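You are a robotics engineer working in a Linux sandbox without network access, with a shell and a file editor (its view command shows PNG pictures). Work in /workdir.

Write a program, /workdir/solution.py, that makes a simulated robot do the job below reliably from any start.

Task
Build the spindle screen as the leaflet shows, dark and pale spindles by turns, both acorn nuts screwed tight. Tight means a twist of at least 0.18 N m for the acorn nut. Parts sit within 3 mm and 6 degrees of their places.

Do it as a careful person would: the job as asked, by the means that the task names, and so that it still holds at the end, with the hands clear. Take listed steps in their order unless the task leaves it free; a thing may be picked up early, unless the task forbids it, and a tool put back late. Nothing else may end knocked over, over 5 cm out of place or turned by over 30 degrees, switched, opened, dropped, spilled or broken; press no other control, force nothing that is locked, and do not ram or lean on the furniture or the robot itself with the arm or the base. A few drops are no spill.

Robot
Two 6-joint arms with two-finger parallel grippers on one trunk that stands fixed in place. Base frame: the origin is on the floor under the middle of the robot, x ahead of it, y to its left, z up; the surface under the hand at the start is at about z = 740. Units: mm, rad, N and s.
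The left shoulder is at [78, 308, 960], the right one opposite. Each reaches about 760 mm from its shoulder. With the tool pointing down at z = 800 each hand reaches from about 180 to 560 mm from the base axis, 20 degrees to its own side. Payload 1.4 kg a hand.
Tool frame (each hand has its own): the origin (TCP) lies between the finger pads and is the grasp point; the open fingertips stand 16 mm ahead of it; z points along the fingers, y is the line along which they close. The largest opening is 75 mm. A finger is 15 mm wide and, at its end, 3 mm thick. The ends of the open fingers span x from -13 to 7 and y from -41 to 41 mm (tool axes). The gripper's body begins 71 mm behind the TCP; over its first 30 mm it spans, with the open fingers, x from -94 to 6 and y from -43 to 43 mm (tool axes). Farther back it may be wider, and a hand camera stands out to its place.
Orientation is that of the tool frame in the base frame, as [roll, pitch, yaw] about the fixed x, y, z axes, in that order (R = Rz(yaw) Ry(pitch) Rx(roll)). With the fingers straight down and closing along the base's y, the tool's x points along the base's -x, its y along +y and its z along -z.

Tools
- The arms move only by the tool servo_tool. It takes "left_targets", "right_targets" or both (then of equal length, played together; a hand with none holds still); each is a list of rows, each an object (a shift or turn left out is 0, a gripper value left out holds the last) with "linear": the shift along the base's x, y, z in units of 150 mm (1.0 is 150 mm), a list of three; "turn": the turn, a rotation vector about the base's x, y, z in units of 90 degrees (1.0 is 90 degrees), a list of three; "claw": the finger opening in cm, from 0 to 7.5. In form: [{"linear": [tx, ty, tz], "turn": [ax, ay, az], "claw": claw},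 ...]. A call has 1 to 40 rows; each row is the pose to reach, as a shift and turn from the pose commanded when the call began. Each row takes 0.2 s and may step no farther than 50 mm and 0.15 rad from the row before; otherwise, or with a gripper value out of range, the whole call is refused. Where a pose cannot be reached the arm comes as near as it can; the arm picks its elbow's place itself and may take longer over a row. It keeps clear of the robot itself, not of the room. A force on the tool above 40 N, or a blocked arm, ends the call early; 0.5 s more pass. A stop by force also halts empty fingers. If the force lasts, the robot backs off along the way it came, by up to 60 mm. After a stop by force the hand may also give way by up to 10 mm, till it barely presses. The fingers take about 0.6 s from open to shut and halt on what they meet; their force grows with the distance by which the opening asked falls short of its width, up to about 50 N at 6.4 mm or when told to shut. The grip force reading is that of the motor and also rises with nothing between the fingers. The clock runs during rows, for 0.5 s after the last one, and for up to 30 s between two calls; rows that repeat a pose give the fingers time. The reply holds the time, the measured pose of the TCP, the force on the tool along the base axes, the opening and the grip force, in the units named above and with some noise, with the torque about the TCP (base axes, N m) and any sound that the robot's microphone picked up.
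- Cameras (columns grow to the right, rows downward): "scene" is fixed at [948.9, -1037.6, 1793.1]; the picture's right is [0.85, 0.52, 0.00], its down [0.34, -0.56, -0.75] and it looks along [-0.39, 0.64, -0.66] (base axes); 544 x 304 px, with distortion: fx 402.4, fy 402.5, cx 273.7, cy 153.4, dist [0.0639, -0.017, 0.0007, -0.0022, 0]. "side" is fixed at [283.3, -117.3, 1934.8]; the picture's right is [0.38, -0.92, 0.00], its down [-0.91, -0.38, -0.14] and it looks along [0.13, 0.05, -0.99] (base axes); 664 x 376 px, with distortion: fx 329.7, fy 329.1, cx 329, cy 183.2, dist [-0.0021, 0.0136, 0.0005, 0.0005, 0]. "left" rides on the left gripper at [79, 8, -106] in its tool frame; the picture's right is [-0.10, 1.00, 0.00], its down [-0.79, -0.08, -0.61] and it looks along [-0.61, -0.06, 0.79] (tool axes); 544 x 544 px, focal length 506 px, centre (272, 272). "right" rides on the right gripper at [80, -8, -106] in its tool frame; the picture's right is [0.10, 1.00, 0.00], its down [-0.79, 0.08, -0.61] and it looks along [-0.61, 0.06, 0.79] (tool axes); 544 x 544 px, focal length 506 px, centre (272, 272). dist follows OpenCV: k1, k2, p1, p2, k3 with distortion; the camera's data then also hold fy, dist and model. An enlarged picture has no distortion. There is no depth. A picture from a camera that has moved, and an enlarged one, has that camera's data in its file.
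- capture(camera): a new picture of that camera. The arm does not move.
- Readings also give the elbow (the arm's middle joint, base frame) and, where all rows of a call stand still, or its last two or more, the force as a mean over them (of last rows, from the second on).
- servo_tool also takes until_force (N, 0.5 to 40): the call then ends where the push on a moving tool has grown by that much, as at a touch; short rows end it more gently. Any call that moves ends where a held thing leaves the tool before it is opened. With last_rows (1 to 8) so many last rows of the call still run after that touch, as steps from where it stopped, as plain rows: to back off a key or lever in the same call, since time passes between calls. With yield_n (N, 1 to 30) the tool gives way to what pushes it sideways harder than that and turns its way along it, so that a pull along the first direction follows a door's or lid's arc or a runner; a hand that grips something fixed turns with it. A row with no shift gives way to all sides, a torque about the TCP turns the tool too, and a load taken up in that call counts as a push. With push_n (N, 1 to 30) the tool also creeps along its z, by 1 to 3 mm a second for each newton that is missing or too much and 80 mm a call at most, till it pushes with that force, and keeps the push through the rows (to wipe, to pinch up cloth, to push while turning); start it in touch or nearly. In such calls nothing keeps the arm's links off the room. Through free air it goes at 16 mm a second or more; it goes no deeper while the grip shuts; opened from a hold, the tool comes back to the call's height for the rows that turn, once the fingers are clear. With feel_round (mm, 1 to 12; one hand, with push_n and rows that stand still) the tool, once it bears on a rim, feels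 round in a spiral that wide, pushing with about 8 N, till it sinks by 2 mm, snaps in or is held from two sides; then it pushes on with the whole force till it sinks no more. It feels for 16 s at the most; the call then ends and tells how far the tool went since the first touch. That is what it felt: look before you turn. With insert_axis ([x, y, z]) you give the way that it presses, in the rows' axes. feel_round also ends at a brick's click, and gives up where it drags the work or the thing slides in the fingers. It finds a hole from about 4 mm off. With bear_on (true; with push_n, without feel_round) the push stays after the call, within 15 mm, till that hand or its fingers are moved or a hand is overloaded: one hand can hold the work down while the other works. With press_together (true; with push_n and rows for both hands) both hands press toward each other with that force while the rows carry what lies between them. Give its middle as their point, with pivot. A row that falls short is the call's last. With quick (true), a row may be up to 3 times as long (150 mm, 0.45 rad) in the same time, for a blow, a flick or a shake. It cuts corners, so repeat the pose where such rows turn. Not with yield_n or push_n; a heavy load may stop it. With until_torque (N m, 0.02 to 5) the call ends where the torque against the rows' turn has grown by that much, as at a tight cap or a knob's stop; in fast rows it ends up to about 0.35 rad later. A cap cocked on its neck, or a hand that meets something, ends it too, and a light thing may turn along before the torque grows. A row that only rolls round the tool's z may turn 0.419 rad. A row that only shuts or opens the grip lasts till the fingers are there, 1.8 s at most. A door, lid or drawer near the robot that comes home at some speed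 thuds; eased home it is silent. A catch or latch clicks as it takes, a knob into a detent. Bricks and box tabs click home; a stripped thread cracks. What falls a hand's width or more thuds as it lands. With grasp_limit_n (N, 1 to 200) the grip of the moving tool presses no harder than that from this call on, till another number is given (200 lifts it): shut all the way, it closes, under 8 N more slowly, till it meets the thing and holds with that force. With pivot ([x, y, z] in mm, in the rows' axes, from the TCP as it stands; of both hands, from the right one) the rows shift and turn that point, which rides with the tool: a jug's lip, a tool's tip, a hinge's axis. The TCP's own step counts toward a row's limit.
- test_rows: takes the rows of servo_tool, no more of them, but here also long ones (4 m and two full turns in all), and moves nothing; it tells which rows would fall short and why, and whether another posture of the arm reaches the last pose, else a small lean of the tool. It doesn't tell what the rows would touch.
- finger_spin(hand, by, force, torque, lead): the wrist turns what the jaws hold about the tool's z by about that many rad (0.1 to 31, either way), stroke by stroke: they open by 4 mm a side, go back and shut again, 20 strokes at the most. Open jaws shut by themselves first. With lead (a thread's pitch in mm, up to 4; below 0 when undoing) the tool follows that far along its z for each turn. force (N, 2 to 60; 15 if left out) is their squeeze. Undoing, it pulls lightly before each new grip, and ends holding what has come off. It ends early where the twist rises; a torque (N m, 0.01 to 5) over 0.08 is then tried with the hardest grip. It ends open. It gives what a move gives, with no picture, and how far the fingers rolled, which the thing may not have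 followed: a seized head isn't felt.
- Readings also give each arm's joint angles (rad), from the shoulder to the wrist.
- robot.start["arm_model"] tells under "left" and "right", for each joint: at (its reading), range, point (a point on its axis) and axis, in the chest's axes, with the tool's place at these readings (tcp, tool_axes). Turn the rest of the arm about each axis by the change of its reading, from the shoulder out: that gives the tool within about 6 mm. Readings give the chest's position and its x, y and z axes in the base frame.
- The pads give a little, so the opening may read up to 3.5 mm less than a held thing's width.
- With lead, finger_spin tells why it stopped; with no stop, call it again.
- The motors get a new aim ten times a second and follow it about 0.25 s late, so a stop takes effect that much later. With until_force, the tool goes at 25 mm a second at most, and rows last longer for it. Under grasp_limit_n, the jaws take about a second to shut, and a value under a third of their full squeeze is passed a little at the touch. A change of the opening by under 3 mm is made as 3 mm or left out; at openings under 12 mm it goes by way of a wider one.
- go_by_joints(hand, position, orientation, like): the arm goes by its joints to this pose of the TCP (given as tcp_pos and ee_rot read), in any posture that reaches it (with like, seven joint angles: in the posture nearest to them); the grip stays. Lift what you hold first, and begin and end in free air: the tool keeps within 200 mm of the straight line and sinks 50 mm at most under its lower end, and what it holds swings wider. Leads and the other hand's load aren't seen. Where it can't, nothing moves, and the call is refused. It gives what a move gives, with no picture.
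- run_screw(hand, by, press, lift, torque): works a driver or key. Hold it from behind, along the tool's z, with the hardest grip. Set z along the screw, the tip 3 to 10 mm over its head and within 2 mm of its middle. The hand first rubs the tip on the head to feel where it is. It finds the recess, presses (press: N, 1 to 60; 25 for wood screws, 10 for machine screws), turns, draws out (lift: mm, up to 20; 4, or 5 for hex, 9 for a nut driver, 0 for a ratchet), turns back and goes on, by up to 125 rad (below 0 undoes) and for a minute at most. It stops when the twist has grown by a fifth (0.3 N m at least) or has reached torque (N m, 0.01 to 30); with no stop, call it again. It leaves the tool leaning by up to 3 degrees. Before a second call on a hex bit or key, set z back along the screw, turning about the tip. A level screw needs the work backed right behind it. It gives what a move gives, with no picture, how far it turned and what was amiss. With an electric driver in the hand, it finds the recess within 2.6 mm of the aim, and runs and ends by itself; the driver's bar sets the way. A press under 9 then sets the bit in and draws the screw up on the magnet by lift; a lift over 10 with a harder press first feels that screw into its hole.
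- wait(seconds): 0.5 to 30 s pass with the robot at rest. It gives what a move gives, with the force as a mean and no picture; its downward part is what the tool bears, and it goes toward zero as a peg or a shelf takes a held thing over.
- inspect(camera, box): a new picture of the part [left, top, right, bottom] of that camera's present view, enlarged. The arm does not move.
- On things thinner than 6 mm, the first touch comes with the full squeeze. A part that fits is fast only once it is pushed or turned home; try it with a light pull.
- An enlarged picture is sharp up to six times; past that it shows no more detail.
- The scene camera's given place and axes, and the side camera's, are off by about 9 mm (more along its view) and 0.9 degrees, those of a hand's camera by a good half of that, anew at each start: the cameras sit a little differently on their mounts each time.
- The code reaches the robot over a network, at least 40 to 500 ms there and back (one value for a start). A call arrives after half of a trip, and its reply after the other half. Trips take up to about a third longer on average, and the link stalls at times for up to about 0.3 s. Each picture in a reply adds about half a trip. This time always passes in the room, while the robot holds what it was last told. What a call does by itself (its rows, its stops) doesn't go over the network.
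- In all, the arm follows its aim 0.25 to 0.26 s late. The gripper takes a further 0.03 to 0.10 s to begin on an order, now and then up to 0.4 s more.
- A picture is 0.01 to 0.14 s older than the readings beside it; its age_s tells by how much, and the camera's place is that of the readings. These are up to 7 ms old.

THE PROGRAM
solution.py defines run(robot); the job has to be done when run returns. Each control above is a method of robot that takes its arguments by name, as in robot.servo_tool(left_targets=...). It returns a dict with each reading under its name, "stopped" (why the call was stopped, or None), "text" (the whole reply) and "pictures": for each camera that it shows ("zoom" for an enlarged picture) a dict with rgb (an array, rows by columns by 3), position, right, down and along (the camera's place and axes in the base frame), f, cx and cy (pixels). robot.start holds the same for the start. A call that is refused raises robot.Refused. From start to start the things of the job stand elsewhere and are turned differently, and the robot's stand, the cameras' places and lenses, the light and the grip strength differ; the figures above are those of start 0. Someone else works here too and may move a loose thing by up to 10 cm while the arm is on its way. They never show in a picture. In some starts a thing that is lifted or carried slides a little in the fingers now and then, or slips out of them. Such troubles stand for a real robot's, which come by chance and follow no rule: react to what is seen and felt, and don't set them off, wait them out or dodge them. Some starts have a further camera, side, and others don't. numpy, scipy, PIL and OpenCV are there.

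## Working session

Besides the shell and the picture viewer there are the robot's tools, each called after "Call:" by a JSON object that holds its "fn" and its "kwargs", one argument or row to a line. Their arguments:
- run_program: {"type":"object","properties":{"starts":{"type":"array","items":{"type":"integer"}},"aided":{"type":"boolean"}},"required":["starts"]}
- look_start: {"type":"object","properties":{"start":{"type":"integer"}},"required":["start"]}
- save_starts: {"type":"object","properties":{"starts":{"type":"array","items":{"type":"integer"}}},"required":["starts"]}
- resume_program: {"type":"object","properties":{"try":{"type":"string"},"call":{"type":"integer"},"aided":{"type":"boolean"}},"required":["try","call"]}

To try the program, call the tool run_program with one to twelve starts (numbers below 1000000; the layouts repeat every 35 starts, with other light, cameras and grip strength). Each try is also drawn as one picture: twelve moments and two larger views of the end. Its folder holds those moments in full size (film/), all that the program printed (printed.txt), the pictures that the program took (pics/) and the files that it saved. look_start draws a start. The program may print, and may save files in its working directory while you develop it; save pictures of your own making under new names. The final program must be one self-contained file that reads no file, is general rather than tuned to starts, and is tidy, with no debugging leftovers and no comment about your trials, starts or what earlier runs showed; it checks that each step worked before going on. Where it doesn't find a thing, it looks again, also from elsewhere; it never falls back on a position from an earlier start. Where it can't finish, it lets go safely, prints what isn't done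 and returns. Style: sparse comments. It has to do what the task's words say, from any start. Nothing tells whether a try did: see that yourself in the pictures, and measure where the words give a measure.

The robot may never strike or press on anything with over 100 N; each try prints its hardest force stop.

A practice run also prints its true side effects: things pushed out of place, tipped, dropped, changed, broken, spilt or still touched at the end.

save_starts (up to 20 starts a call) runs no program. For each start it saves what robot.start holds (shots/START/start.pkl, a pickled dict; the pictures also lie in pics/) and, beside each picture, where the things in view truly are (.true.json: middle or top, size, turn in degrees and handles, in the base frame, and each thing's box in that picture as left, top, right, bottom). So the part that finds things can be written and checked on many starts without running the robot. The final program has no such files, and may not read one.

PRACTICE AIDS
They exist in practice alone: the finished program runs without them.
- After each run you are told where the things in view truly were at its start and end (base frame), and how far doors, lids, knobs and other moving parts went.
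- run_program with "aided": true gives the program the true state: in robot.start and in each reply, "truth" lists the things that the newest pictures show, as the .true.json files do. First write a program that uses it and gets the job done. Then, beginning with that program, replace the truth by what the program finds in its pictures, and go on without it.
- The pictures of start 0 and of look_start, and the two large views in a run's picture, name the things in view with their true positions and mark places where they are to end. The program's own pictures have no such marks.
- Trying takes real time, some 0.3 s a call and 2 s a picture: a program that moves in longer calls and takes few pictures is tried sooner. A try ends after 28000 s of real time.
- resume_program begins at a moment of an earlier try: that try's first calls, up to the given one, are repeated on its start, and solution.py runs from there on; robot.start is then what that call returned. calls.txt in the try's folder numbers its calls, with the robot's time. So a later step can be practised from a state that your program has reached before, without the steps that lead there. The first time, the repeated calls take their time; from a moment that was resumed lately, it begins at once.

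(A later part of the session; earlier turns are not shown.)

```bash
cd /workdir; wc -l dev/src/*.py dev/wrap.py; cat dev/src/1_base.py dev/src/2_arm.py
```

```text
   408 dev/src/1_base.py
   171 dev/src/2_arm.py
   312 dev/src/3_vision.py
   141 dev/src/4_world.py
   235 dev/src/5_motion.py
   675 dev/src/6_job.py
    69 dev/wrap.py
  2011 total
"""Builds the spindle screen.

One Kalman filter holds the poses of the parts and the errors of arms and cameras. Pictures
correct it by fitting the parts' outlines; every move is planned and checked against it.
"""
import itertools
from functools import partial

import cv2
import numpy as np
from numpy.linalg import inv, norm
from scipy.spatial import ConvexHull, cKDTree
from scipy.spatial.transform import Rotation

TABLE = 740.0
UP = np.array([0.0, 0.0, 1.0])
DEG = np.pi / 180

# Sizes of the kit, in mm. Each part's frame lies under its middle, with x along its length.
HOLES = 42.0 * np.arange(-3, 4)
ROD_X, ROD_TOP = 168.0, 207.0
PLINTH_TOP, RAIL_HEIGHT = 34.0, 22.0
LOWER_LEVEL, UPPER_LEVEL = 92.0, 172.0
THREAD_START, PITCH, NUT_HOME = 201.0, 1.25, UPPER_LEVEL + RAIL_HEIGHT
PIN, SPINDLE_LENGTH = 10.0, 78.0
SLOTS = [(x, -27.5) for x in (-75, -25, 25, 75)] + [(x, 27.5) for x in (-50, 0, 50)]
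SPINDLE_END = [(2.4, 0), (4, 3), (4, 10), (7.5, 10), (7.5, 14), (5, 17.5)]
SPINDLE_HALF = {
    "dark": SPINDLE_END + [(5.6, 23), (7.5, 27), (5.1, 29.6), (9.1, 34), (9.8, 39)],
    "pale": SPINDLE_END + [(8, 21), (9, 26), (7.7, 30.8), (4.8, 35), (8, 37), (8, 39)],
}
ROD_PROFILE = [(5, PLINTH_TOP), (5, 191), (4, 193), (4, 205.5), (3, ROD_TOP)]
NUT_PROFILE = [(10.5, 0), (12.4, 2), (13.1, 5), (13.5, 14), (10.6, 24.5), (5, 30), (0.3, 35.6)]


class Trouble(Exception):
    """A step that could not be done, and the part that should be looked at again."""

    def __init__(self, message, suspect=None):
        super().__init__(message)
        self.suspect = suspect


# ---------------------------------------------------------------- geometry

def unit(v):
    return v / (norm(v, axis=-1, keepdims=True) + 1e-12)


def rot(vector):
    return cv2.Rodrigues(np.array(vector, float))[0]


def rotvec(R):
    return Rotation.from_matrix(R).as_rotvec()


def pose(p=(0, 0, 0), R=np.eye(3)):
    T = np.eye(4)
    T[:3, :3], T[:3, 3] = R, p
    return T


def flat(x, y, yaw, z=TABLE):
    return pose((x, y, z), rot(yaw * UP))


def raised(T, height):
    return pose(height * UP) @ T


def apply(T, X):
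    return np.asarray(X, float) @ T[..., :3, :3].swapaxes(-1, -2) + (T[:3, 3] if T.ndim == 2 else T[:, None, :3, 3])


def difference(A, B):
    """The shift and the turn that take pose A to pose B."""
    return np.r_[B[:3, 3] - A[:3, 3], rotvec(B[:3, :3] @ A[:3, :3].T)]


def shifted(T, change):
    return pose(T[:3, 3] + change[:3], rot(change[3:]) @ T[:3, :3])


def way(A, B):
    change = difference(A, B)
    return max(norm(change[:3]), 200 * norm(change[3:]))


def between(A, B, count):
    change = difference(A, B)
    return [shifted(A, change * (k + 1) / count) for k in range(count)]


def line(A, B, step=20.0):
    return between(A, B, int(way(A, B) / step) + 1)


def backed(T, distance):
    return T @ pose((0, 0, -distance))


def wrap(angle, period=2 * np.pi):
    return (angle + period / 2) % period - period / 2


def yaw_of(T):
    return np.arctan2(T[1, 0], T[0, 0])


def tilt_of(T):
    return np.arccos(np.clip(T[2, 2], -1, 1))


def tool_pose(p, heading, lean):
    """Fingers down and the camera looking along heading; lean swings the fingers that way."""
    return pose(p, rot(heading * UP) @ rot((0, -lean, 0)) @ np.diag([-1.0, 1.0, -1.0]))


def corners(lo, hi):
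    return np.array(list(itertools.product(*zip(lo, hi))), float)


# A shape gives its outline from an eye as points, directions and outward normals, tells which
# points it hides, how far points are from it, and stands in for itself as a cloud of balls.

class Hull:
    def __init__(self, points, lines=()):
        self.points, self.lines = np.array(points, float), lines
        planes = ConvexHull(self.points).equations
        self.planes = planes[np.unique(planes.round(4), axis=0, return_index=True)[1]]

    def outline(self, eye, step):
        found = []
        for a, b, first, last, count in self.lines:
            a, b = self.points[a], self.points[b]
            X = a + np.linspace(first, last, count)[:, None] * (b - a)
            D = np.tile(unit(b - a), (count, 1))
            N = unit(np.cross(D, X - eye))
            found.append((X, D, N * np.sign(N @ (a - self.points.mean(0)))[:, None]))
        return found

    def heights(self, X):
        return X @ self.planes[:, :3].T + self.planes[:, 3]

    def distance(self, X):
        return self.heights(X).max(-1)

    def hides(self, X, eye, skin=0.05):
        a, b = self.heights(X) + skin, self.heights(eye) + skin
        t = a / np.where(np.abs(a - b) < 1e-9, 1e-9, a - b)
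        enter, leave = np.where(a > 0, t, 0).max(1), np.where(b > 0, t, 1).min(1)
        return (enter < leave) & ~((a > 0) & (b > 0)).any(1)


class Box(Hull):
    def __init__(self, lo, hi, bevel=0.0):
        super().__init__(corners(lo, hi))
        self.lo, self.hi, self.bevel = np.array(lo, float), np.array(hi, float), bevel

    def outline(self, eye, step):
        lo, hi, found = self.lo + self.bevel, self.hi - self.bevel, []
        for a, sb, sc in itertools.product(range(3), (-1, 1), (-1, 1)):
            b, c = (a + 1) % 3, (a + 2) % 3
            p = np.zeros(3)
            p[b], p[c] = (hi if sb > 0 else lo)[b], (hi if sc > 0 else lo)[c]
            faces = int(sb * (eye[b] - p[b]) > 0) + int(sc * (eye[c] - p[c]) > 0)
            if faces == 1 or (faces == 2 and not self.bevel):
                t = np.arange(lo[a] + step / 2, hi[a], step)
                D = np.tile(np.eye(3)[a], (len(t), 1))
                X = p + t[:, None] * D
                N = unit(np.cross(D, X - eye))
                N *= np.sign(N[:, b] * sb + N[:, c] * sc + 1e-9)[:, None]
                found.append((X + self.bevel * N, D, N))
        return found

    def hides(self, X, eye):
        return super().hides(X, eye, 0.3 * self.bevel + 0.05)

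    def balls(self):
        x, y = (np.linspace(a, b, int((b - a) / 14) + 2) for a, b in zip(self.lo[:2], self.hi[:2]))
        return np.array([(a, b, self.hi[2], 0) for a in x for b in y])


class Rim:
    def __init__(self, at, radius):
        self.at, self.radius = np.array(at, float), radius

    def outline(self, eye, step):
        if eye[2] - self.at[2] < 0.2 * norm(eye - self.at) or step > 2.5 * self.radius:
            return []
        a = np.arange(16) * np.pi / 8
        N = np.c_[np.cos(a), np.sin(a), 0 * a]
        return [(self.at + self.radius * N, np.cross(UP, N), N)]


class Lathe:
    def __init__(self, profile, at=(0, 0, 0)):
        self.r, self.z = np.array(profile, float).T
        self.at = np.array(at, float)
        self.levels = np.unique(np.r_[np.arange(self.z[0], self.z[-1]), self.z])
        self.radii = np.maximum(*(np.interp(self.levels + d, self.z, self.r) for d in (-1e-3, 1e-3)))
        self.points = self.at + np.array([(r * np.cos(a), r * np.sin(a), z)
                                          for r, z in profile for a in np.arange(8) * np.pi / 4])

    def outline(self, eye, step):
        e = eye - self.at
        r, z = np.r_[0, self.r, 0], np.r_[self.z[0], self.z, self.z[-1]]
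        dr, dz = np.diff(r), np.diff(z)
        length = np.hypot(dr, dz) + 1e-9
        nr, nz = dz / length, -dr / length
        # Each cone face is in view within this angle of the eye's bearing.
        cosine = (nr * r[:-1] - nz * (e[2] - z[:-1])) / (np.maximum(nr, 1e-6) * (np.hypot(*e[:2]) + 1e-9))
        span = np.arccos(np.clip(cosine, -1, 1))
        rows = []
        for k in range(len(dr)):
            if abs(cosine[k]) < 1 and length[k] > 0.8:
                n = int(np.ceil(length[k] / (step if length[k] > 30 else 0.5 * step)))
                rows += [(r[k] + t * dr[k], z[k] + t * dz[k], span[k], nr[k], nz[k], 0)
                         for t in (np.arange(n) + 0.5) / n]
            if k and dr[k - 1] * dz[k] > dz[k - 1] * dr[k]:
                n = int(abs(span[k] - span[k - 1]) * r[k] / (0.5 * step) + 0.5)
                rows += [(r[k], z[k], span[k - 1] + t * (span[k] - span[k - 1]), nr[k] + nr[k - 1], nz[k] + nz[k - 1], 1)
                         for t in (np.arange(n) + 0.5) / max(n, 1)]
        if not rows:
            return []
        r, z, span, nr, nz, ring = np.tile(rows, (2, 1)).T
        bearing = np.arctan2(e[1], e[0]) + span * np.repeat([1, -1], len(rows))
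        c, s = np.cos(bearing), np.sin(bearing)
        X = np.c_[r * c, r * s, z] + self.at
        D = np.where(ring[:, None] > 0, np.c_[-s, c, 0 * c], np.c_[-nz * c, -nz * s, nr])
        N = unit(np.cross(D, X - eye))
        N *= np.sign((N * np.c_[nr * c, nr * s, nz]).sum(1))[:, None]
        beside = X + 0.5 * N
        free = ~self.hides(beside + 100 * unit(beside - eye), eye)
        return [(X[free], D[free], N[free])]

    def distance(self, X):
        X = X - self.at
        beyond = np.maximum(self.z[0] - X[..., 2], X[..., 2] - self.z[-1])
        return np.maximum(np.hypot(X[..., 0], X[..., 1]) - np.interp(X[..., 2], self.levels, self.radii), beyond)

    def hides(self, X, eye):
        P, d = X - self.at, eye - X
        t = np.clip(-(P[:, :2] * d[:, :2]).sum(1) / ((d[:, :2] ** 2).sum(1) + 1e-9), 0, 1)
        nearest = P + t[:, None] * d
        gap = np.hypot(nearest[:, 0], nearest[:, 1])
        hidden = gap < np.interp(nearest[:, 2], self.levels, self.radii, 0, 0)
        k = np.flatnonzero((gap < self.r.max()) & ~hidden)
        P, d = P[k], d[k]
        t = (self.levels - P[:, 2:]) / np.where(np.abs(d[:, 2:]) < 1e-6, 1e-6, d[:, 2:])
        inside = np.hypot(P[:, :1] + t * d[:, :1], P[:, 1:2] + t * d[:, 1:2]) < self.radii
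        hidden[k] = (inside & (t > 0) & (t < 1)).any(1)
        return hidden

    def balls(self):
        z = np.arange(self.z[-1] - 3, self.z[0], -6.0)
        return np.c_[self.at + np.outer(z, UP), np.interp(z, self.levels, self.radii)]


# ---------------------------------------------------------------- what is known, and how well

class Belief:
    """Joint Gaussian over small errors of all frames."""

    def __init__(self):
        self.frames, self.P = [], np.zeros((0, 0))

    def add(self, frame, count):
        self.frames.append(frame)
        self.P = np.pad(self.P, (0, count))
        return np.arange(len(self.P) - count, len(self.P))

    def nudge(self, delta):
        for frame in self.frames:
            if delta[frame.slots].any():
                frame.nudge(delta[frame.slots])

    def posterior(self, information):
        P = np.linalg.solve(np.eye(len(self.P)) + self.P @ information, self.P)
        return (P + P.T) / 2

    def save(self):
        return self.P.copy(), [dict(vars(frame)) for frame in self.frames]

    def restore(self, saved):
        self.P = saved[0].copy()
        for frame, values in zip(self.frames, saved[1]):
            vars(frame).update(values)


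def spread(across, up, tilt, turn):
    """Standard deviations of a pose, from mm and degrees."""
    return np.array([across, across, up, tilt * DEG, tilt * DEG, turn * DEG])


class Frame:
    def __init__(self, belief, parent, T, sd):
        self.belief, self.slots = belief, belief.add(self, len(sd))
        self.place(parent, T, sd)

    def place(self, parent, T, sd):
        self.parent, self.T = parent, T
        self.belief.P[self.slots], self.belief.P[:, self.slots] = 0, 0
        self.loosen(sd)

    def attach(self, parent):
        """Hands the frame to a new parent as it stands, with what is known of it."""
        A = self.twists() - (0 if parent is None else parent.twists())
        self.parent, self.T = parent, self.world() if parent is None else inv(parent.world()) @ self.world()
        J = np.eye(len(self.belief.P))
        J[self.slots] = np.linalg.solve(self.own_twists(), A)
        self.belief.P = J @ self.belief.P @ J.T

    def loosen(self, sd):
        self.belief.P[self.slots, self.slots] += np.square(sd)

    def nudge(self, delta):
        self.T = self.T @ pose(delta[:3], rot(delta[3:]))

    def world(self):
        return self.T if self.parent is None else self.parent.world() @ self.T

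    def own_twists(self):
        W = self.world()
        axes = W[:3, :3].T
        return np.block([[axes, 0 * axes], [np.cross(W[:3, 3], axes), axes]]).T

    def twists(self):
        """How each error moves this frame: a point X goes by v + w x X, with (v, w) a column."""
        A = np.zeros((6, len(self.belief.P))) if self.parent is None else self.parent.twists()
        A[:, self.slots] = self.own_twists()
        return A

    def doubt(self, other, point):
        """Largest standard deviation of one of this frame's points, relative to another frame."""
        A = self.twists() - other.twists()
        A = A[:3] + np.cross(A[3:].T, apply(self.world(), point)).T
        return np.sqrt(np.linalg.eigvalsh(A @ self.belief.P @ A.T)[-1])


class Body(Frame):
    def __init__(self, belief, name, solids, rims=(), patches=()):
        super().__init__(belief, None, pose(), np.zeros(6))
        self.name, self.solids, self.rims, self.patches = name, solids, list(rims), patches
        self.known = False
        self.points = np.vstack([solid.points for solid in solids])
        self.balls = np.vstack([solid.balls() for solid in solids if not type(solid) is Hull] or [np.zeros((0, 4))])

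    def put(self, parent, T, sd):
        self.place(parent, T, sd)
        self.known = True

    def present(self):
        return self.known and (not isinstance(self.parent, Body) or self.parent.present())

    def root(self):
        return self.parent.root() if isinstance(self.parent, Body) else self

    def at(self, *point):
        return apply(self.world(), point or (0, 0, 0))

    def cloud(self, T=None):
        return np.c_[apply(self.world() if T is None else T, self.balls[:, :3]), self.balls[:, 3]]


# The robot's platform and shoulders.
ROBOT = [Box((-300, -430, 797), (150, 430, 851))] + [Lathe([(42, 851), (42, 1010)], (60, y, 0)) for y in (-300, 300)]
ROBOT_EDGES = np.array([(150, y, z, 0) for y in range(-430, 431, 10) for z in (797, 851)] +
                       [(x, y, z, 0) for x in range(0, 150, 10) for y in (-430, 430) for z in (797, 851)] +
                       [(60, y, z, 42) for y in (-300, 300) for z in range(860, 1000, 20)], float)


def make_plinth(belief):
    solids = [Box((-200, -50, 0), (200, 50, 20), 4), Box((-190, -26, 20), (190, 26, PLINTH_TOP))]
    rods = [Lathe(ROD_PROFILE, (x, 0, 0)) for x in (-ROD_X, ROD_X)]
    return Body(belief, "plinth", solids + rods, [Rim((x, 0, PLINTH_TOP), 4.2) for x in HOLES],
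                [("red", np.vstack([solid.points for solid in solids]))])


def make_rail(belief, inlaid):
    rims = [Rim((x, 0, RAIL_HEIGHT), 5.9 if inlaid else 5.7) for x in (-ROD_X, ROD_X)]
    if inlaid:
        bar, slab = Box((-185, -13, 0), (185, 13, 13)), Box((-190, -17, 13), (190, 17, RAIL_HEIGHT))
        inlay = corners((-145, -10, RAIL_HEIGHT), (145, 10, RAIL_HEIGHT))
        return Body(belief, "inlaid rail", [slab, bar], rims,
                    [("red", np.vstack([bar.points, slab.points])), ("bright", inlay)])
    bar = Box((-185, -13, 0), (185, 13, RAIL_HEIGHT))
    rims += [Rim((x, 0, RAIL_HEIGHT), 4.5) for x in HOLES]
    return Body(belief, "pierced rail", [bar], rims, [("red", bar.points)])


def make_rack(belief, shade):
    block = Box((-98, -50, 0), (98, 50, 20))
    return Body(belief, shade + " rack", [block], [], [("yellow", block.points)])


def make_spindle(belief, shade):
    half = SPINDLE_HALF[shade]
    profile = half + [(r, SPINDLE_LENGTH - z) for r, z in half[-2::-1]]
    return Body(belief, shade + " spindle", [Lathe(profile)])


def make_nut(belief):
    acorn = Lathe(NUT_PROFILE)
    return Body(belief, "nut", [acorn], [], [("yellow", acorn.points)])


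# ---------------------------------------------------------------- arms

# From each joint to the next, the joints' axes and their ranges.
LINKS = np.array([(0, 0, 0), (20, 0, 0), (0, 0, 264), (-60, 0, 245), (0, 0, 74), (0, 0, 0), (44, 0, 166.4)])
AXES = np.eye(3)[[2, 1, 1, 1, 0, 2]]
LOWEST = np.array([-2.5, -1.53, 0.03, -1.536, -1.53, -2.06])
HIGHEST = np.array([2.5, 2.05, 3.04, 1.536, 1.53, 2.06])

# One finger, with y counted from its pad, and the edges of it that the hand's camera sees.
FINGER = np.array([(6.19, 0, 16), (6.65, 2.74, 16.94), (6.64, 7.65, -11.1), (6.6, 24.59, -51.69),
                   (-17.03, 0, 2.18), (-4.4, 0, 16), (-57.28, 2.75, -42.03), (6.19, 0, -58), (-70, 0, -58),
                   (-70, 25, -58), (6.6, 25, -58), (-4.4, 2.74, 16.5)])
FINGER_EDGES = [(1, 2, 0.15, 0.85, 8), (2, 3, 0.1, 0.7, 12), (0, 1, 0.3, 0.7, 2), (5, 4, 0.3, 0.8, 3), (4, 6, 0.1, 0.9, 12)]
PALM = Box((-94, -46, -101), (7, 46, -57))
HAND_BALLS = np.array([(-44, 0, z, 33) for z in (-115, -140, -166)] + [(x, 0, -116, 12) for x in range(0, 71, 14)])


class Joints(Frame):
    """The arm's chain; its errors are offsets of the joints and their give under gravity."""

    def __init__(self, belief, base):
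        super().__init__(belief, base, pose(), DEG * np.array([0.3, 0.5, 0.7, 3, 0.7, 1.5, 0.04, 0.08, 0.2, 0.25]))
        self.errors = DEG * np.array([0, 0, 0, 0, 0, 0, 0.04, 0.1, 0.4, 0.5])
        self.q, self.load = np.zeros(6), 0.0

    @staticmethod
    def chain(q):
        """The six joints' frames and the tool's, along the first axis."""
        turns = Rotation.from_rotvec((q[..., None] * AXES).reshape(-1, 3)).as_matrix()
        frames = np.tile(np.eye(4), q.shape[:-1] + (7, 1, 1))
        frames[..., :3, 3], frames[..., :6, :3, :3] = LINKS, turns.reshape(q.shape + (3, 3))
        return np.array(list(itertools.accumulate(np.moveaxis(frames, -3, 0), np.matmul)))

    @staticmethod
    def solve(T):
        """Joint angles for tool poses, how many mm of stretch are to spare, and balls round the links."""
        R = T[..., :3, :3]
        wrist = T[..., :3, 3] - R @ LINKS[6]
        swing = np.arctan2(wrist[..., 1], wrist[..., 0])
        c, s = np.cos(swing)[..., None], np.sin(swing)[..., None]
        radial, across = c * R[..., 0, :] + s * R[..., 1, :], c * R[..., 1, :] - s * R[..., 0, :]
        pitch = np.arctan2(radial[..., 2], R[..., 2, 2]) % (2 * np.pi)
        r = np.hypot(wrist[..., 0], wrist[..., 1]) - LINKS[1, 0] - LINKS[4, 2] * np.sin(pitch)
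        z = wrist[..., 2] - LINKS[4, 2] * np.cos(pitch)
        upper, fore = LINKS[2, 2], norm(LINKS[3])
        bend = np.arccos(np.clip((r * r + z * z - upper ** 2 - fore ** 2) / (2 * upper * fore), -1, 1))
        shoulder = np.arctan2(r, z) - np.arctan2(fore * np.sin(bend), upper + fore * np.cos(bend))
        elbow = bend - np.arctan2(LINKS[3, 0], LINKS[3, 2])
        q = np.stack([swing, shoulder, elbow, pitch - shoulder - elbow, -np.arcsin(np.clip(across[..., 2], -1, 1)),
                      np.arctan2(across[..., 0], across[..., 1])], -1)
        top = upper * np.stack([np.sin(shoulder), np.cos(shoulder)])
        end = np.stack([r, z])
        motor = end + LINKS[4, 2] * np.stack([np.sin(pitch), np.cos(pitch)]) - 62 * np.stack([np.cos(pitch), -np.sin(pitch)])
        spots = [t * top for t in (0.2, 0.4, 0.6, 0.8)] + [top + t * (end - top) for t in np.linspace(0, 1, 7)] + [motor]
        out, up = np.moveaxis(np.array(spots), 0, -1)
        out = out + LINKS[1, 0]
        return q, upper + fore - np.hypot(r, z), np.stack([out * c, out * s, up, np.full_like(up, 40)], -1)

    def error_map(self, q):
        F = self.chain(q)
        p = F[:, :3, 3]
        weights = [(1, (p[1] + p[2]) / 2, 12), (2, (p[2] + p[3]) / 2, 12), (3, p[4], 4),
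                   (5, apply(F[6], (-45, 0, -100)), 10), (5, p[6], self.load)]
        M = np.eye(6, 10)
        for j in range(1, 5):
            moment = sum(np.cross(at - p[j], -newtons * UP) for link, at, newtons in weights if link >= j)
            M[j, 5 + j] = moment @ F[j, :3, :3] @ AXES[j] / 1000
        return M

    def nudge(self, delta):
        self.errors = self.errors + delta
        self.T = self.chain(self.q + self.map @ self.errors)[6]

    def follow(self, q):
        self.q, self.map = q, self.error_map(q)
        self.nudge(0)

    def own_twists(self):
        F = self.parent.world() @ self.chain(self.q + self.map @ self.errors)[:6]
        axes = np.einsum("jab,jb->ja", F[:, :3, :3], AXES)
        return np.c_[np.cross(F[:, :3, 3], axes), axes].T @ self.map


class Arm(Frame):
    """The true tool frame. Its own error is what the chain's model misses; that fades as it moves."""

    WANDER = spread(0.5, 0.5, 0.12, 0.15)

    def __init__(self, belief, name, start):
        self.name, self.side = name, 1 if name == "left" else -1
        points = np.array(start["arm_model"][name]["point"]) + start["chest position"]
        self.foot = pose((points[0, 0], points[0, 1], points[1, 2]))
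        self.base = Frame(belief, None, self.foot, [15, 4, 6, 0.2 * DEG, 0.8 * DEG, 0.2 * DEG])
        self.joints = Joints(belief, self.base)
        super().__init__(belief, self.joints, pose(), self.WANDER)
        self.reading, self.opening, self.held = None, None, None
        self.note(start)
        self.command, self.lag = self.reading, np.zeros(6)
        self.mount = inv(self.reading) @ camera_pose(start["pictures"][name])
        self.camera = Frame(belief, self, self.mount, spread(4, 4, 0.5, 0.5))
        self.balls = np.vstack([HAND_BALLS, np.r_[apply(self.mount, (0, 0, -14)), 18]])

    def note(self, reply):
        opening = reply[self.name + "_opening"]
        if opening != self.opening:
            self.opening, self.fingers = opening, fingers_at(opening)
        self.force, self.twist = np.array(reply[self.name + "_wrist_force"]), reply[self.name + "_moment"][2]
        self.read(pose(reply[self.name + "_tcp_pos"], Rotation.from_euler("xyz", reply[self.name + "_ee_rot"]).as_matrix()))

    def read(self, T):
        if self.reading is not None:
            keep = np.exp(-way(self.reading, T) / 25)
            self.T = pose(keep * self.T[:3, 3], rot(keep * rotvec(self.T[:3, :3])))
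            self.belief.P[self.slots] *= keep
            self.belief.P[:, self.slots] *= keep
            self.loosen(self.WANDER * np.sqrt(1 - keep ** 2))
        self.reading = T
        self.joints.follow(Joints.solve(inv(self.foot) @ T)[0])

    def reading_for(self, T):
        """What the readings say when the tool is truly at T."""
        q = self.posture(T @ inv(self.T))
        errors = self.joints.error_map(q.reshape(-1, 6).mean(0)) @ self.joints.errors
        return self.foot @ Joints.chain(q - errors)[6]

    def reach(self, T):
        """About how many mm the poses lie inside the arm's reach, and the links' balls there."""
        q, spare, balls = Joints.solve(inv(self.base.T) @ T)
        q = q - self.joints.map @ self.joints.errors
        balls[..., :3] = apply(self.base.T, balls[..., :3])
        return np.minimum(spare - 4, 200 * np.minimum(q - LOWEST, HIGHEST - q).min(-1)), balls

    def posture(self, T):
        return Joints.solve(inv(self.base.T) @ T)[0]

    def sweep(self, a, b):
        """Tool poses along a straight way through joint space."""
        probes = self.base.T @ Joints.chain(np.linspace(a, b, 5))[6]
        count = int(max(map(way, probes, probes[1:])) / 5) + 2
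        return list(self.base.T @ Joints.chain(np.linspace(a, b, count)[1:])[6])

    def bearing(self, p):
        return np.arctan2(p[1] - self.foot[1, 3], p[0] - self.foot[0, 3])

    def hand_balls(self, poses):
        return np.dstack([apply(poses, self.balls[:, :3]), np.tile(self.balls[:, 3], (len(poses), 1))])

    def link_balls(self):
        return np.vstack([self.reach(self.world())[1], self.hand_balls(self.world()[None])[0]])

    def cloud(self):
        ends = np.vstack([PALM.points] + [finger.points for finger in self.fingers])
        return np.vstack([self.link_balls(), np.c_[apply(self.world(), ends), np.full(len(ends), 20)]])


def fingers_at(opening):
    """Each finger as two convex pieces, tip and root."""
    pieces = []
    for side in (1, -1):
        points = (FINGER + (0, opening / 2, 0)) * (1, side, 1)
        knee = np.array([(-29, side * opening / 2, -11.1), (-29, side * (opening / 2 + 7.65), -11.1),
                         (6.19, side * opening / 2, -11.1), points[2]])
        pieces += [Hull(np.vstack([points[[0, 1, 4, 5, 11]], knee])), Hull(np.vstack([points[[3, 6, 7, 8, 9, 10]], knee]))]
    return pieces


def camera_pose(picture):
    u, _, v = np.linalg.svd(np.array([picture["right"], picture["down"], picture["along"]], float).T)
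    return pose(picture["position"], u @ v)
```

```bash
cd /workdir; cat dev/src/3_vision.py
```

```text
# ---------------------------------------------------------------- pictures

class View:
    """A picture together with the frame of the camera that took it."""

    def __init__(self, name, picture, camera):
        self.name, self.camera, self.rgb = name, camera, picture["rgb"]
        self.f, self.centre = picture["f"], np.array([picture["cx"], picture["cy"]])
        self.size = np.array(self.rgb.shape[1::-1])
        self.light = cv2.GaussianBlur((self.rgb.astype(np.float32) / 255) ** 2.2, (0, 0), 0.7)
        self.maps, self.colours = {}, None

    def eye(self):
        return self.camera.world()[:3, 3]

    def project(self, X):
        C = apply(inv(self.camera.world()), X)
        depth = np.maximum(C[..., 2], 1e-3)
        return C[..., :2] / depth[..., None] * self.f + self.centre, depth

    def covers(self, X, border=4):
        u, depth = self.project(X)
        return (depth > 20) & (u > border).all(-1) & (u < self.size - border).all(-1)

    def flow(self, X):
        """Pixel motion of points for a twist of their body."""
        u, depth = self.project(X)
        J = np.concatenate([np.tile(self.f * np.eye(2), (len(X), 1, 1)), (self.centre - u)[:, :, None]], 2)
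        J = J / depth[:, None, None] @ self.camera.world()[:3, :3].T
        return np.concatenate([J, np.cross(X[:, None], J)], 2)

    def edges(self, u, normal, width):
        """Offset along the normal to the likeliest edge near each pixel, and that edge's strength."""
        reach = int(2 * width.max() + 1)
        k = np.arange(-reach - 0.5, reach + 0.75, 0.5)
        line = 0
        for aside in (-1.2, 0, 1.2):
            xy = (u - 0.5 + aside * normal[:, ::-1] * (-1, 1))[:, None] + k[:, None] * normal[:, None]
            line = line + cv2.remap(self.light, xy.astype(np.float32), None, cv2.INTER_CUBIC,
                                    borderMode=cv2.BORDER_REPLICATE) / 3
        level = 1.8 * (np.maximum(line, 0).mean((1, 2)) + 0.004) ** 0.55
        G, k = contrast(line[:, 2:] - line[:, :-2]) / level[:, None], k[1:-1]
        peak = np.zeros(G.shape, bool)
        peak[:, 1:-1] = (G[:, 1:-1] >= G[:, 2:]) & (G[:, 1:-1] > G[:, :-2])
        merit = peak * G / (G + 0.02) * np.exp(-0.5 * (k / width[:, None]) ** 2)
        i, j = np.arange(len(u)), np.clip(merit.argmax(1), 1, len(k) - 2)
        a, b, c = G[i, j - 1], G[i, j], G[i, j + 1]
        return k[j] + 0.5 * np.clip(0.5 * (a - c) / (a - 2 * b + c - 1e-9), -1, 1), peak[i, j] * b

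    def edge_maps(self, blur):
        """For eight directions, how much each pixel looks like an edge across that direction."""
        if blur not in self.maps:
            image = cv2.GaussianBlur(self.light, (0, 0), 0.8) ** 0.35
            gx, gy = (cv2.Sobel(image, cv2.CV_32F, a, 1 - a) / 8 for a in (1, 0))
            G = np.array([contrast(float(np.cos(a)) * gx + float(np.sin(a)) * gy) for a in np.arange(8) * np.pi / 8])
            G = G / (G + 0.02)
            self.maps[blur] = np.array([np.pad(cv2.GaussianBlur(g, (0, 0), blur), 1) for g in G - 0.8 * np.roll(G, 4, 0)])
        return self.maps[blur]

    def tints(self, X):
        """Log red/green, log green/blue and brightness where a grid of points shows."""
        image = cv2.GaussianBlur(self.rgb.astype(np.float32), (0, 0), 0.7) + 4
        u = np.clip(self.project(X)[0] - 0.5, -9, 9999).astype(np.float32)
        r, g, b = cv2.split(cv2.remap(image, u, None, cv2.INTER_LINEAR, borderMode=cv2.BORDER_REPLICATE))
        return np.log(r / g), np.log(g / b), g


def contrast(change):
    grey = change.mean(-1)
    return np.sqrt(grey ** 2 + 6 * ((change - grey[..., None]) ** 2).mean(-1))


class Grid:
    """Cells over the table top, as seen from above."""

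    CELL = 3.0
    ORIGIN = np.array([90.0, -720.0])
    SHAPE = (270, 480)

    @classmethod
    def points(cls, height):
        xy = np.moveaxis(np.indices(cls.SHAPE), 0, -1) * cls.CELL + cls.ORIGIN
        return np.dstack([xy, np.full(cls.SHAPE, TABLE + height)])

    @classmethod
    def cells(cls, X):
        return np.round((X[..., :2] - cls.ORIGIN) / cls.CELL).astype(int)

    @staticmethod
    def fill(image, cells, value=1):
        return cv2.fillConvexPoly(image, cv2.convexHull(np.int32(cells[:, ::-1])), value)

    @classmethod
    def cover(cls, shapes):
        mask = np.zeros(cls.SHAPE, np.uint8)
        for points in shapes:
            cls.fill(mask, cls.cells(points))
        return mask > 0

    @classmethod
    def distance(cls, mask):
        return cls.CELL * cv2.distanceTransform(np.uint8(mask == 0), cv2.DIST_L2, 5)

    @classmethod
    def grown(cls, mask, mm):
        return cls.distance(mask) <= mm

    @classmethod
    def read(cls, image, X):
        return image[tuple(np.moveaxis(np.clip(cls.cells(X), 0, np.subtract(cls.SHAPE, 1)), -1, 0))]


class Vision:
    GOOD = 0.42
    LEVEL = 11.0

    def __init__(self, belief, arms, bodies):
        self.belief, self.arms, self.bodies = belief, arms, bodies
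        self.random = np.random.default_rng(0)
        self.table_tint = {}

    def hidden(self, view, X, bodies=()):
        eye = view.eye()
        hidden = ROBOT[0].hides(X, eye)
        for frame, solids in [(b, b.solids) for b in bodies] + [(a, a.fingers + [PALM]) for a in self.arms]:
            back = inv(frame.world())
            local, local_eye = apply(back, X), apply(back, eye)
            for solid in solids:
                hidden |= solid.hides(local, local_eye)
        depth = norm(X - eye, axis=1)
        ray = (X - eye) / depth[:, None]
        for arm in self.arms:
            for ball in arm.link_balls() if view.camera.parent is not arm else ():
                along = ray @ (ball[:3] - eye)
                hidden |= (along > 0) & (along < depth) & (((ball[:3] - eye) ** 2).sum() - along ** 2 < (ball[3] + 8) ** 2)
        return hidden

    def outlines(self, view, bodies, screened=True):
        """For each body in view: points of its outline in its own frame, and their normals in the picture."""
        eye, rows, near = view.eye(), [], []
        for body in self.bodies if screened else bodies:
            W = body.world()
            if not body.present() or not view.covers(apply(W, np.vstack([body.points, body.balls[:, :3]])), -150).any():
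                continue
            near.append(body)
            step = np.clip(10 * norm(W[:3, 3] - eye) / view.f, 3, 14)
            for shape in body.solids + body.rims if body in bodies else ():
                for X, D, N in shape.outline(apply(inv(W), eye), step):
                    rows.append(np.c_[X, apply(W, X), D @ W[:3, :3].T, N @ W[:3, :3].T, np.full(len(X), len(near) - 1)])
        rows = np.vstack(rows + [np.zeros((0, 13))])
        rows = rows[view.covers(rows[:, 3:6])]
        if screened and len(rows):
            X = rows[:, 3:6]
            rows = rows[~self.hidden(view, X + 0.4 * rows[:, 9:12] + 0.5 * unit(eye - X), near)]
        along = view.project(rows[:, 3:6] + 0.1 * rows[:, 6:9])[0] - view.project(rows[:, 3:6])[0]
        normal = unit(along[:, ::-1] * (1, -1))
        return {body: (rows[k, :3], normal[k]) for i, body in enumerate(near) if (k := rows[:, 12] == i).sum() >= 6}

    def align(self, view, outlines, P):
        """Random search over the few ways in which these outlines may be far off, as P has it."""
        X = np.vstack([apply(body.world(), local) for body, (local, _) in outlines.items()])
        normal = np.vstack([n for _, n in outlines.values()])
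        owner = np.repeat(np.arange(len(outlines)), [len(n) for _, n in outlines.values()])
        k = self.random.permutation(len(X))[:300]
        A = np.array([body.twists() - view.camera.twists() for body in outlines])
        G = (view.flow(X[k]) @ A[owner[k]]).reshape(2 * len(k), -1)
        variance, modes = np.linalg.eigh(G @ P @ G.T) if len(k) < 60 else self.main_modes(G, P)
        keep = np.flatnonzero(variance > 1.8 ** 2 * len(k))[::-1][:6]
        if not len(keep):
            return np.zeros(len(P)), P
        modes, size = modes[:, keep], np.sqrt(variance[keep])
        pixels = size / np.sqrt(len(k))
        u = view.project(X[k])[0]
        direction = np.round(np.arctan2(normal[k, 1], normal[k, 0]) / (np.pi / 8)).astype(int) % 8
        z = 1.3 * self.random.normal(size=(int(np.clip(30 * np.prod(pixels / 1.5), 300, 9000)), len(keep)))
        for blur, stride in ((3.0, 3.0), (3.0, 2.0), (1.2, 1.2), (1.2, 0.6), (1.2, 0.0)):
            v = np.clip(u + (z @ (modes * size).T).reshape(len(z), -1, 2) + 1, 0, view.size + 1).astype(int)
            merit = view.edge_maps(blur)[direction, v[..., 1], v[..., 0]].mean(1) - 0.002 * (z * z).sum(1)
            best = z[np.argsort(-merit)[:25]]
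            z = np.vstack([best, np.repeat(best, 40, 0) + self.random.normal(size=(1000, len(keep))) * stride / pixels])
        gain = P @ G.T @ modes / size
        return gain @ best[0], P - gain * (1 - (1.5 / pixels) ** 2) @ gain.T

    @staticmethod
    def main_modes(G, P):
        Q, R = np.linalg.qr(G)
        variance, modes = np.linalg.eigh(R @ P @ R.T)
        return variance, Q @ modes

    def fit(self, view, bodies, first_guess=None, screened=True):
        """Fits the bodies' outlines to the picture. Gives each one's match, and the surprise in it."""
        belief = self.belief
        moved, P = np.zeros(len(belief.P)), belief.P if first_guess is None else first_guess
        outlines = self.outlines(view, bodies, screened)
        standing = [body for body in outlines if not any(body.parent is arm for arm in self.arms)]
        for group in [standing, standing] + [[body] for body in outlines]:
            if any(self.blur(view, body, outlines[body][0], P) > 3 for body in group if body in outlines):
                delta, narrowed = self.align(view, {body: outlines[body] for body in group if body in outlines}, P)
                belief.nudge(delta)
                moved = moved + delta
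                P = narrowed + (0.02 * P if group is standing else 0)
                if group is standing:
                    outlines = self.outlines(view, bodies, screened)
        match, surprise = {}, 0.0
        for k, width in enumerate((4, 3, 2.2, 1.6, 1.2, 1, 1)):
            if k in (0, 4):
                outlines = self.outlines(view, bodies, screened)
            information, pull, match = np.zeros(P.shape), np.zeros(len(P)), {}
            for body, (local, normal) in outlines.items():
                X, A = apply(body.world(), local), body.twists() - view.camera.twists()
                u, depth = view.project(X)
                rough = np.hypot(0.8, 0.12 * view.f / depth)
                offset, strength = view.edges(u, normal, np.hypot(width, 0.5 * rough))
                weight = strength / (strength + 0.02) / (1 + (offset / (0.55 * width)) ** 2) / rough ** 2
                weight *= min(1.0, 80 / len(X)) / width
                H = np.einsum("ni,nij->nj", normal, view.flow(X))
                normal_matrix = H.T @ (weight[:, None] * H)
                information += A.T @ normal_matrix @ A
                pull += A.T @ (H.T @ (weight * offset) + normal_matrix @ A @ moved)
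                match[body] = np.mean((np.abs(offset) < rough) * np.clip(strength / 0.015 - 0.4, 0, 1)), len(X)
            P = belief.posterior(information)
            belief.nudge(P @ pull - moved)
            moved = P @ pull
            surprise = moved @ (pull - information @ moved)
        belief.P = P
        return match, surprise

    @staticmethod
    def blur(view, body, local, P):
        H = view.flow(apply(body.world(), local[::4])).reshape(-1, 6)
        A = body.twists() - view.camera.twists()
        return np.sqrt(2 * np.mean((H @ (A @ P @ A.T) * H).sum(1)))

    def colours(self, view):
        """What each cell of the table looks like, as masks."""
        if view.colours is None or way(view.colours[0], view.camera.world()) > 2:
            view.colours = view.camera.world(), self.classify(view)
        return view.colours[1]

    def classify(self, view):
        X = Grid.points(self.LEVEL)
        seen = view.covers(X, 1)
        seen[seen] = ~self.hidden(view, X[seen])
        a, b, level = view.tints(X)
        if view.name not in self.table_tint:
            k = seen & (X[..., 0] > 250) & (level > 45)
            counts, *bins = np.histogram2d(a[k], b[k], 70, [(-0.7, 0.7)] * 2)
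            i, j = np.unravel_index(cv2.GaussianBlur(counts, (0, 0), 1).argmax(), counts.shape)
            k &= np.hypot(a - bins[0][i] - 0.01, b - bins[1][j] - 0.01) < 0.06
            self.table_tint[view.name] = [np.median(c[k]) for c in (a, b, level)]
        a0, b0, level0 = self.table_tint[view.name]
        a, b = a - a0, b - b0
        table = seen & (np.abs(a + b) < 0.2) & (np.abs(a - b) < 0.2)
        red = seen & (a > 0.36) & (a > 0.2 + 0.42 * b)
        yellow = seen & ~red & (b > 0.42) & (a > 0.15)
        bright = seen & ~(table | red | yellow) & (level > 0.65 * level0)
        return {"table": table, "red": red, "yellow": yellow, "bright": bright}

    def shadow(self, view, X):
        """Where points seem to lie on the level that the search looks at."""
        eye = view.eye()
        return eye + (X - eye) * ((TABLE + self.LEVEL - eye[2]) / np.minimum(X[:, 2] - eye[2], -20))[:, None]

    def search(self, view, colours, body, top, near=None):
        """Best place of a standing body by colour: its merit, its pose, and how sure that is."""
        X = Grid.points(0)
        allowed = Grid.grown(top, 6) if near is None else norm(X - near[:3, 3], axis=2) < 135
        taken = Grid.cover(self.shadow(view, apply(other.world(), solid.points))
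                           for other in self.bodies if other is not body and other.present() for solid in other.solids)
        taken = Grid.grown(taken, 3) & ~colours["table"]
        free = ~taken & Grid.grown(top, 25)
        red, yellow, bright = (np.float32(colours[name] & free) for name in ("red", "yellow", "bright"))
        table, seen = np.float32(colours["table"]), np.float32(sum(colours.values()) > 0)
        likeness = {"red": red - 0.5 * yellow - 0.5 * bright, "yellow": yellow + 0.3 * red - 0.3 * bright,
                    "bright": bright - 0.5 * (red + yellow)}
        layers = [likeness[name] - table - 0.5 * seen * ~free for name, _ in body.patches]
        layers.append(table - red - yellow + 0.5 * seen * ~free * (1 - table))
        hits = np.argwhere((likeness[body.patches[0][0]] > 0.5) & Grid.grown(allowed, np.abs(body.points).max()))
        if len(hits) < 12:
            return 0.0, pose(), np.zeros(3)
        half = int(np.hypot(*body.points[:, :2].max(0)) / Grid.CELL) + 18
        lo, hi = np.maximum(hits.min(0) - half // 2, 0), hits.max(0) + half // 2
        crop = np.s_[lo[0]:hi[0], lo[1]:hi[1]]
        middle = X[tuple(np.median(hits, 0).astype(int))][:2] if near is None else near[:2, 3]
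        round_body = isinstance(body.solids[0], Lathe)
        yaws = np.arange(0, 180, 2.5) * DEG if near is None else yaw_of(near) + np.arange(-45, 46, 2.5) * DEG
        yaws = yaws[:1] if round_body else yaws
        merits = []
        for yaw in yaws:
            stencil = np.zeros((2 * half + 1,) * 2, np.uint8)
            for k, (_, points) in enumerate(body.patches):
                shape = self.shadow(view, apply(flat(*middle, yaw), points))[:, :2] - middle
                Grid.fill(stencil, np.round(shape / Grid.CELL) + half, k + 1)
            core = stencil * ~Grid.grown(stencil == 0, 4)
            parts = [core == k + 1 for k in range(len(body.patches))] + [Grid.grown(stencil, 14) & ~Grid.grown(stencil, 4)]
            shares = [0.55 / len(body.patches)] * len(body.patches) + [0.45]
            merit = 0
            for layer, part, share in zip(layers, parts, shares):
                fits, shown = (cv2.filter2D(np.float32(image[crop]), -1, np.float32(part / max(part.sum(), 1)),
                                            borderType=cv2.BORDER_CONSTANT) for image in (layer, seen))
                merit = merit + share * fits * (0.7 / np.maximum(shown, 0.35) + 0.3)
            merits.append(merit)
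        merits = np.where(allowed[crop], merits, -1)
        k, i, j = np.nonzero(merits >= merits.max() - 0.015)
        close = np.c_[X[crop][i, j, :2], yaws[k]]
        best = close[merits[k, i, j].argmax()]
        T = flat(*best)
        off = np.c_[(close[:, :2] - best[:2]) @ T[:2, :2], wrap(close[:, 2] - best[2], np.pi)]
        off = off[np.hypot(off[:, 0], off[:, 1]) < np.abs(body.points).max()]
        return merits.max(), T, np.hypot(np.sqrt((off ** 2).mean(0)), (4, 4, 1.5 * DEG))
```

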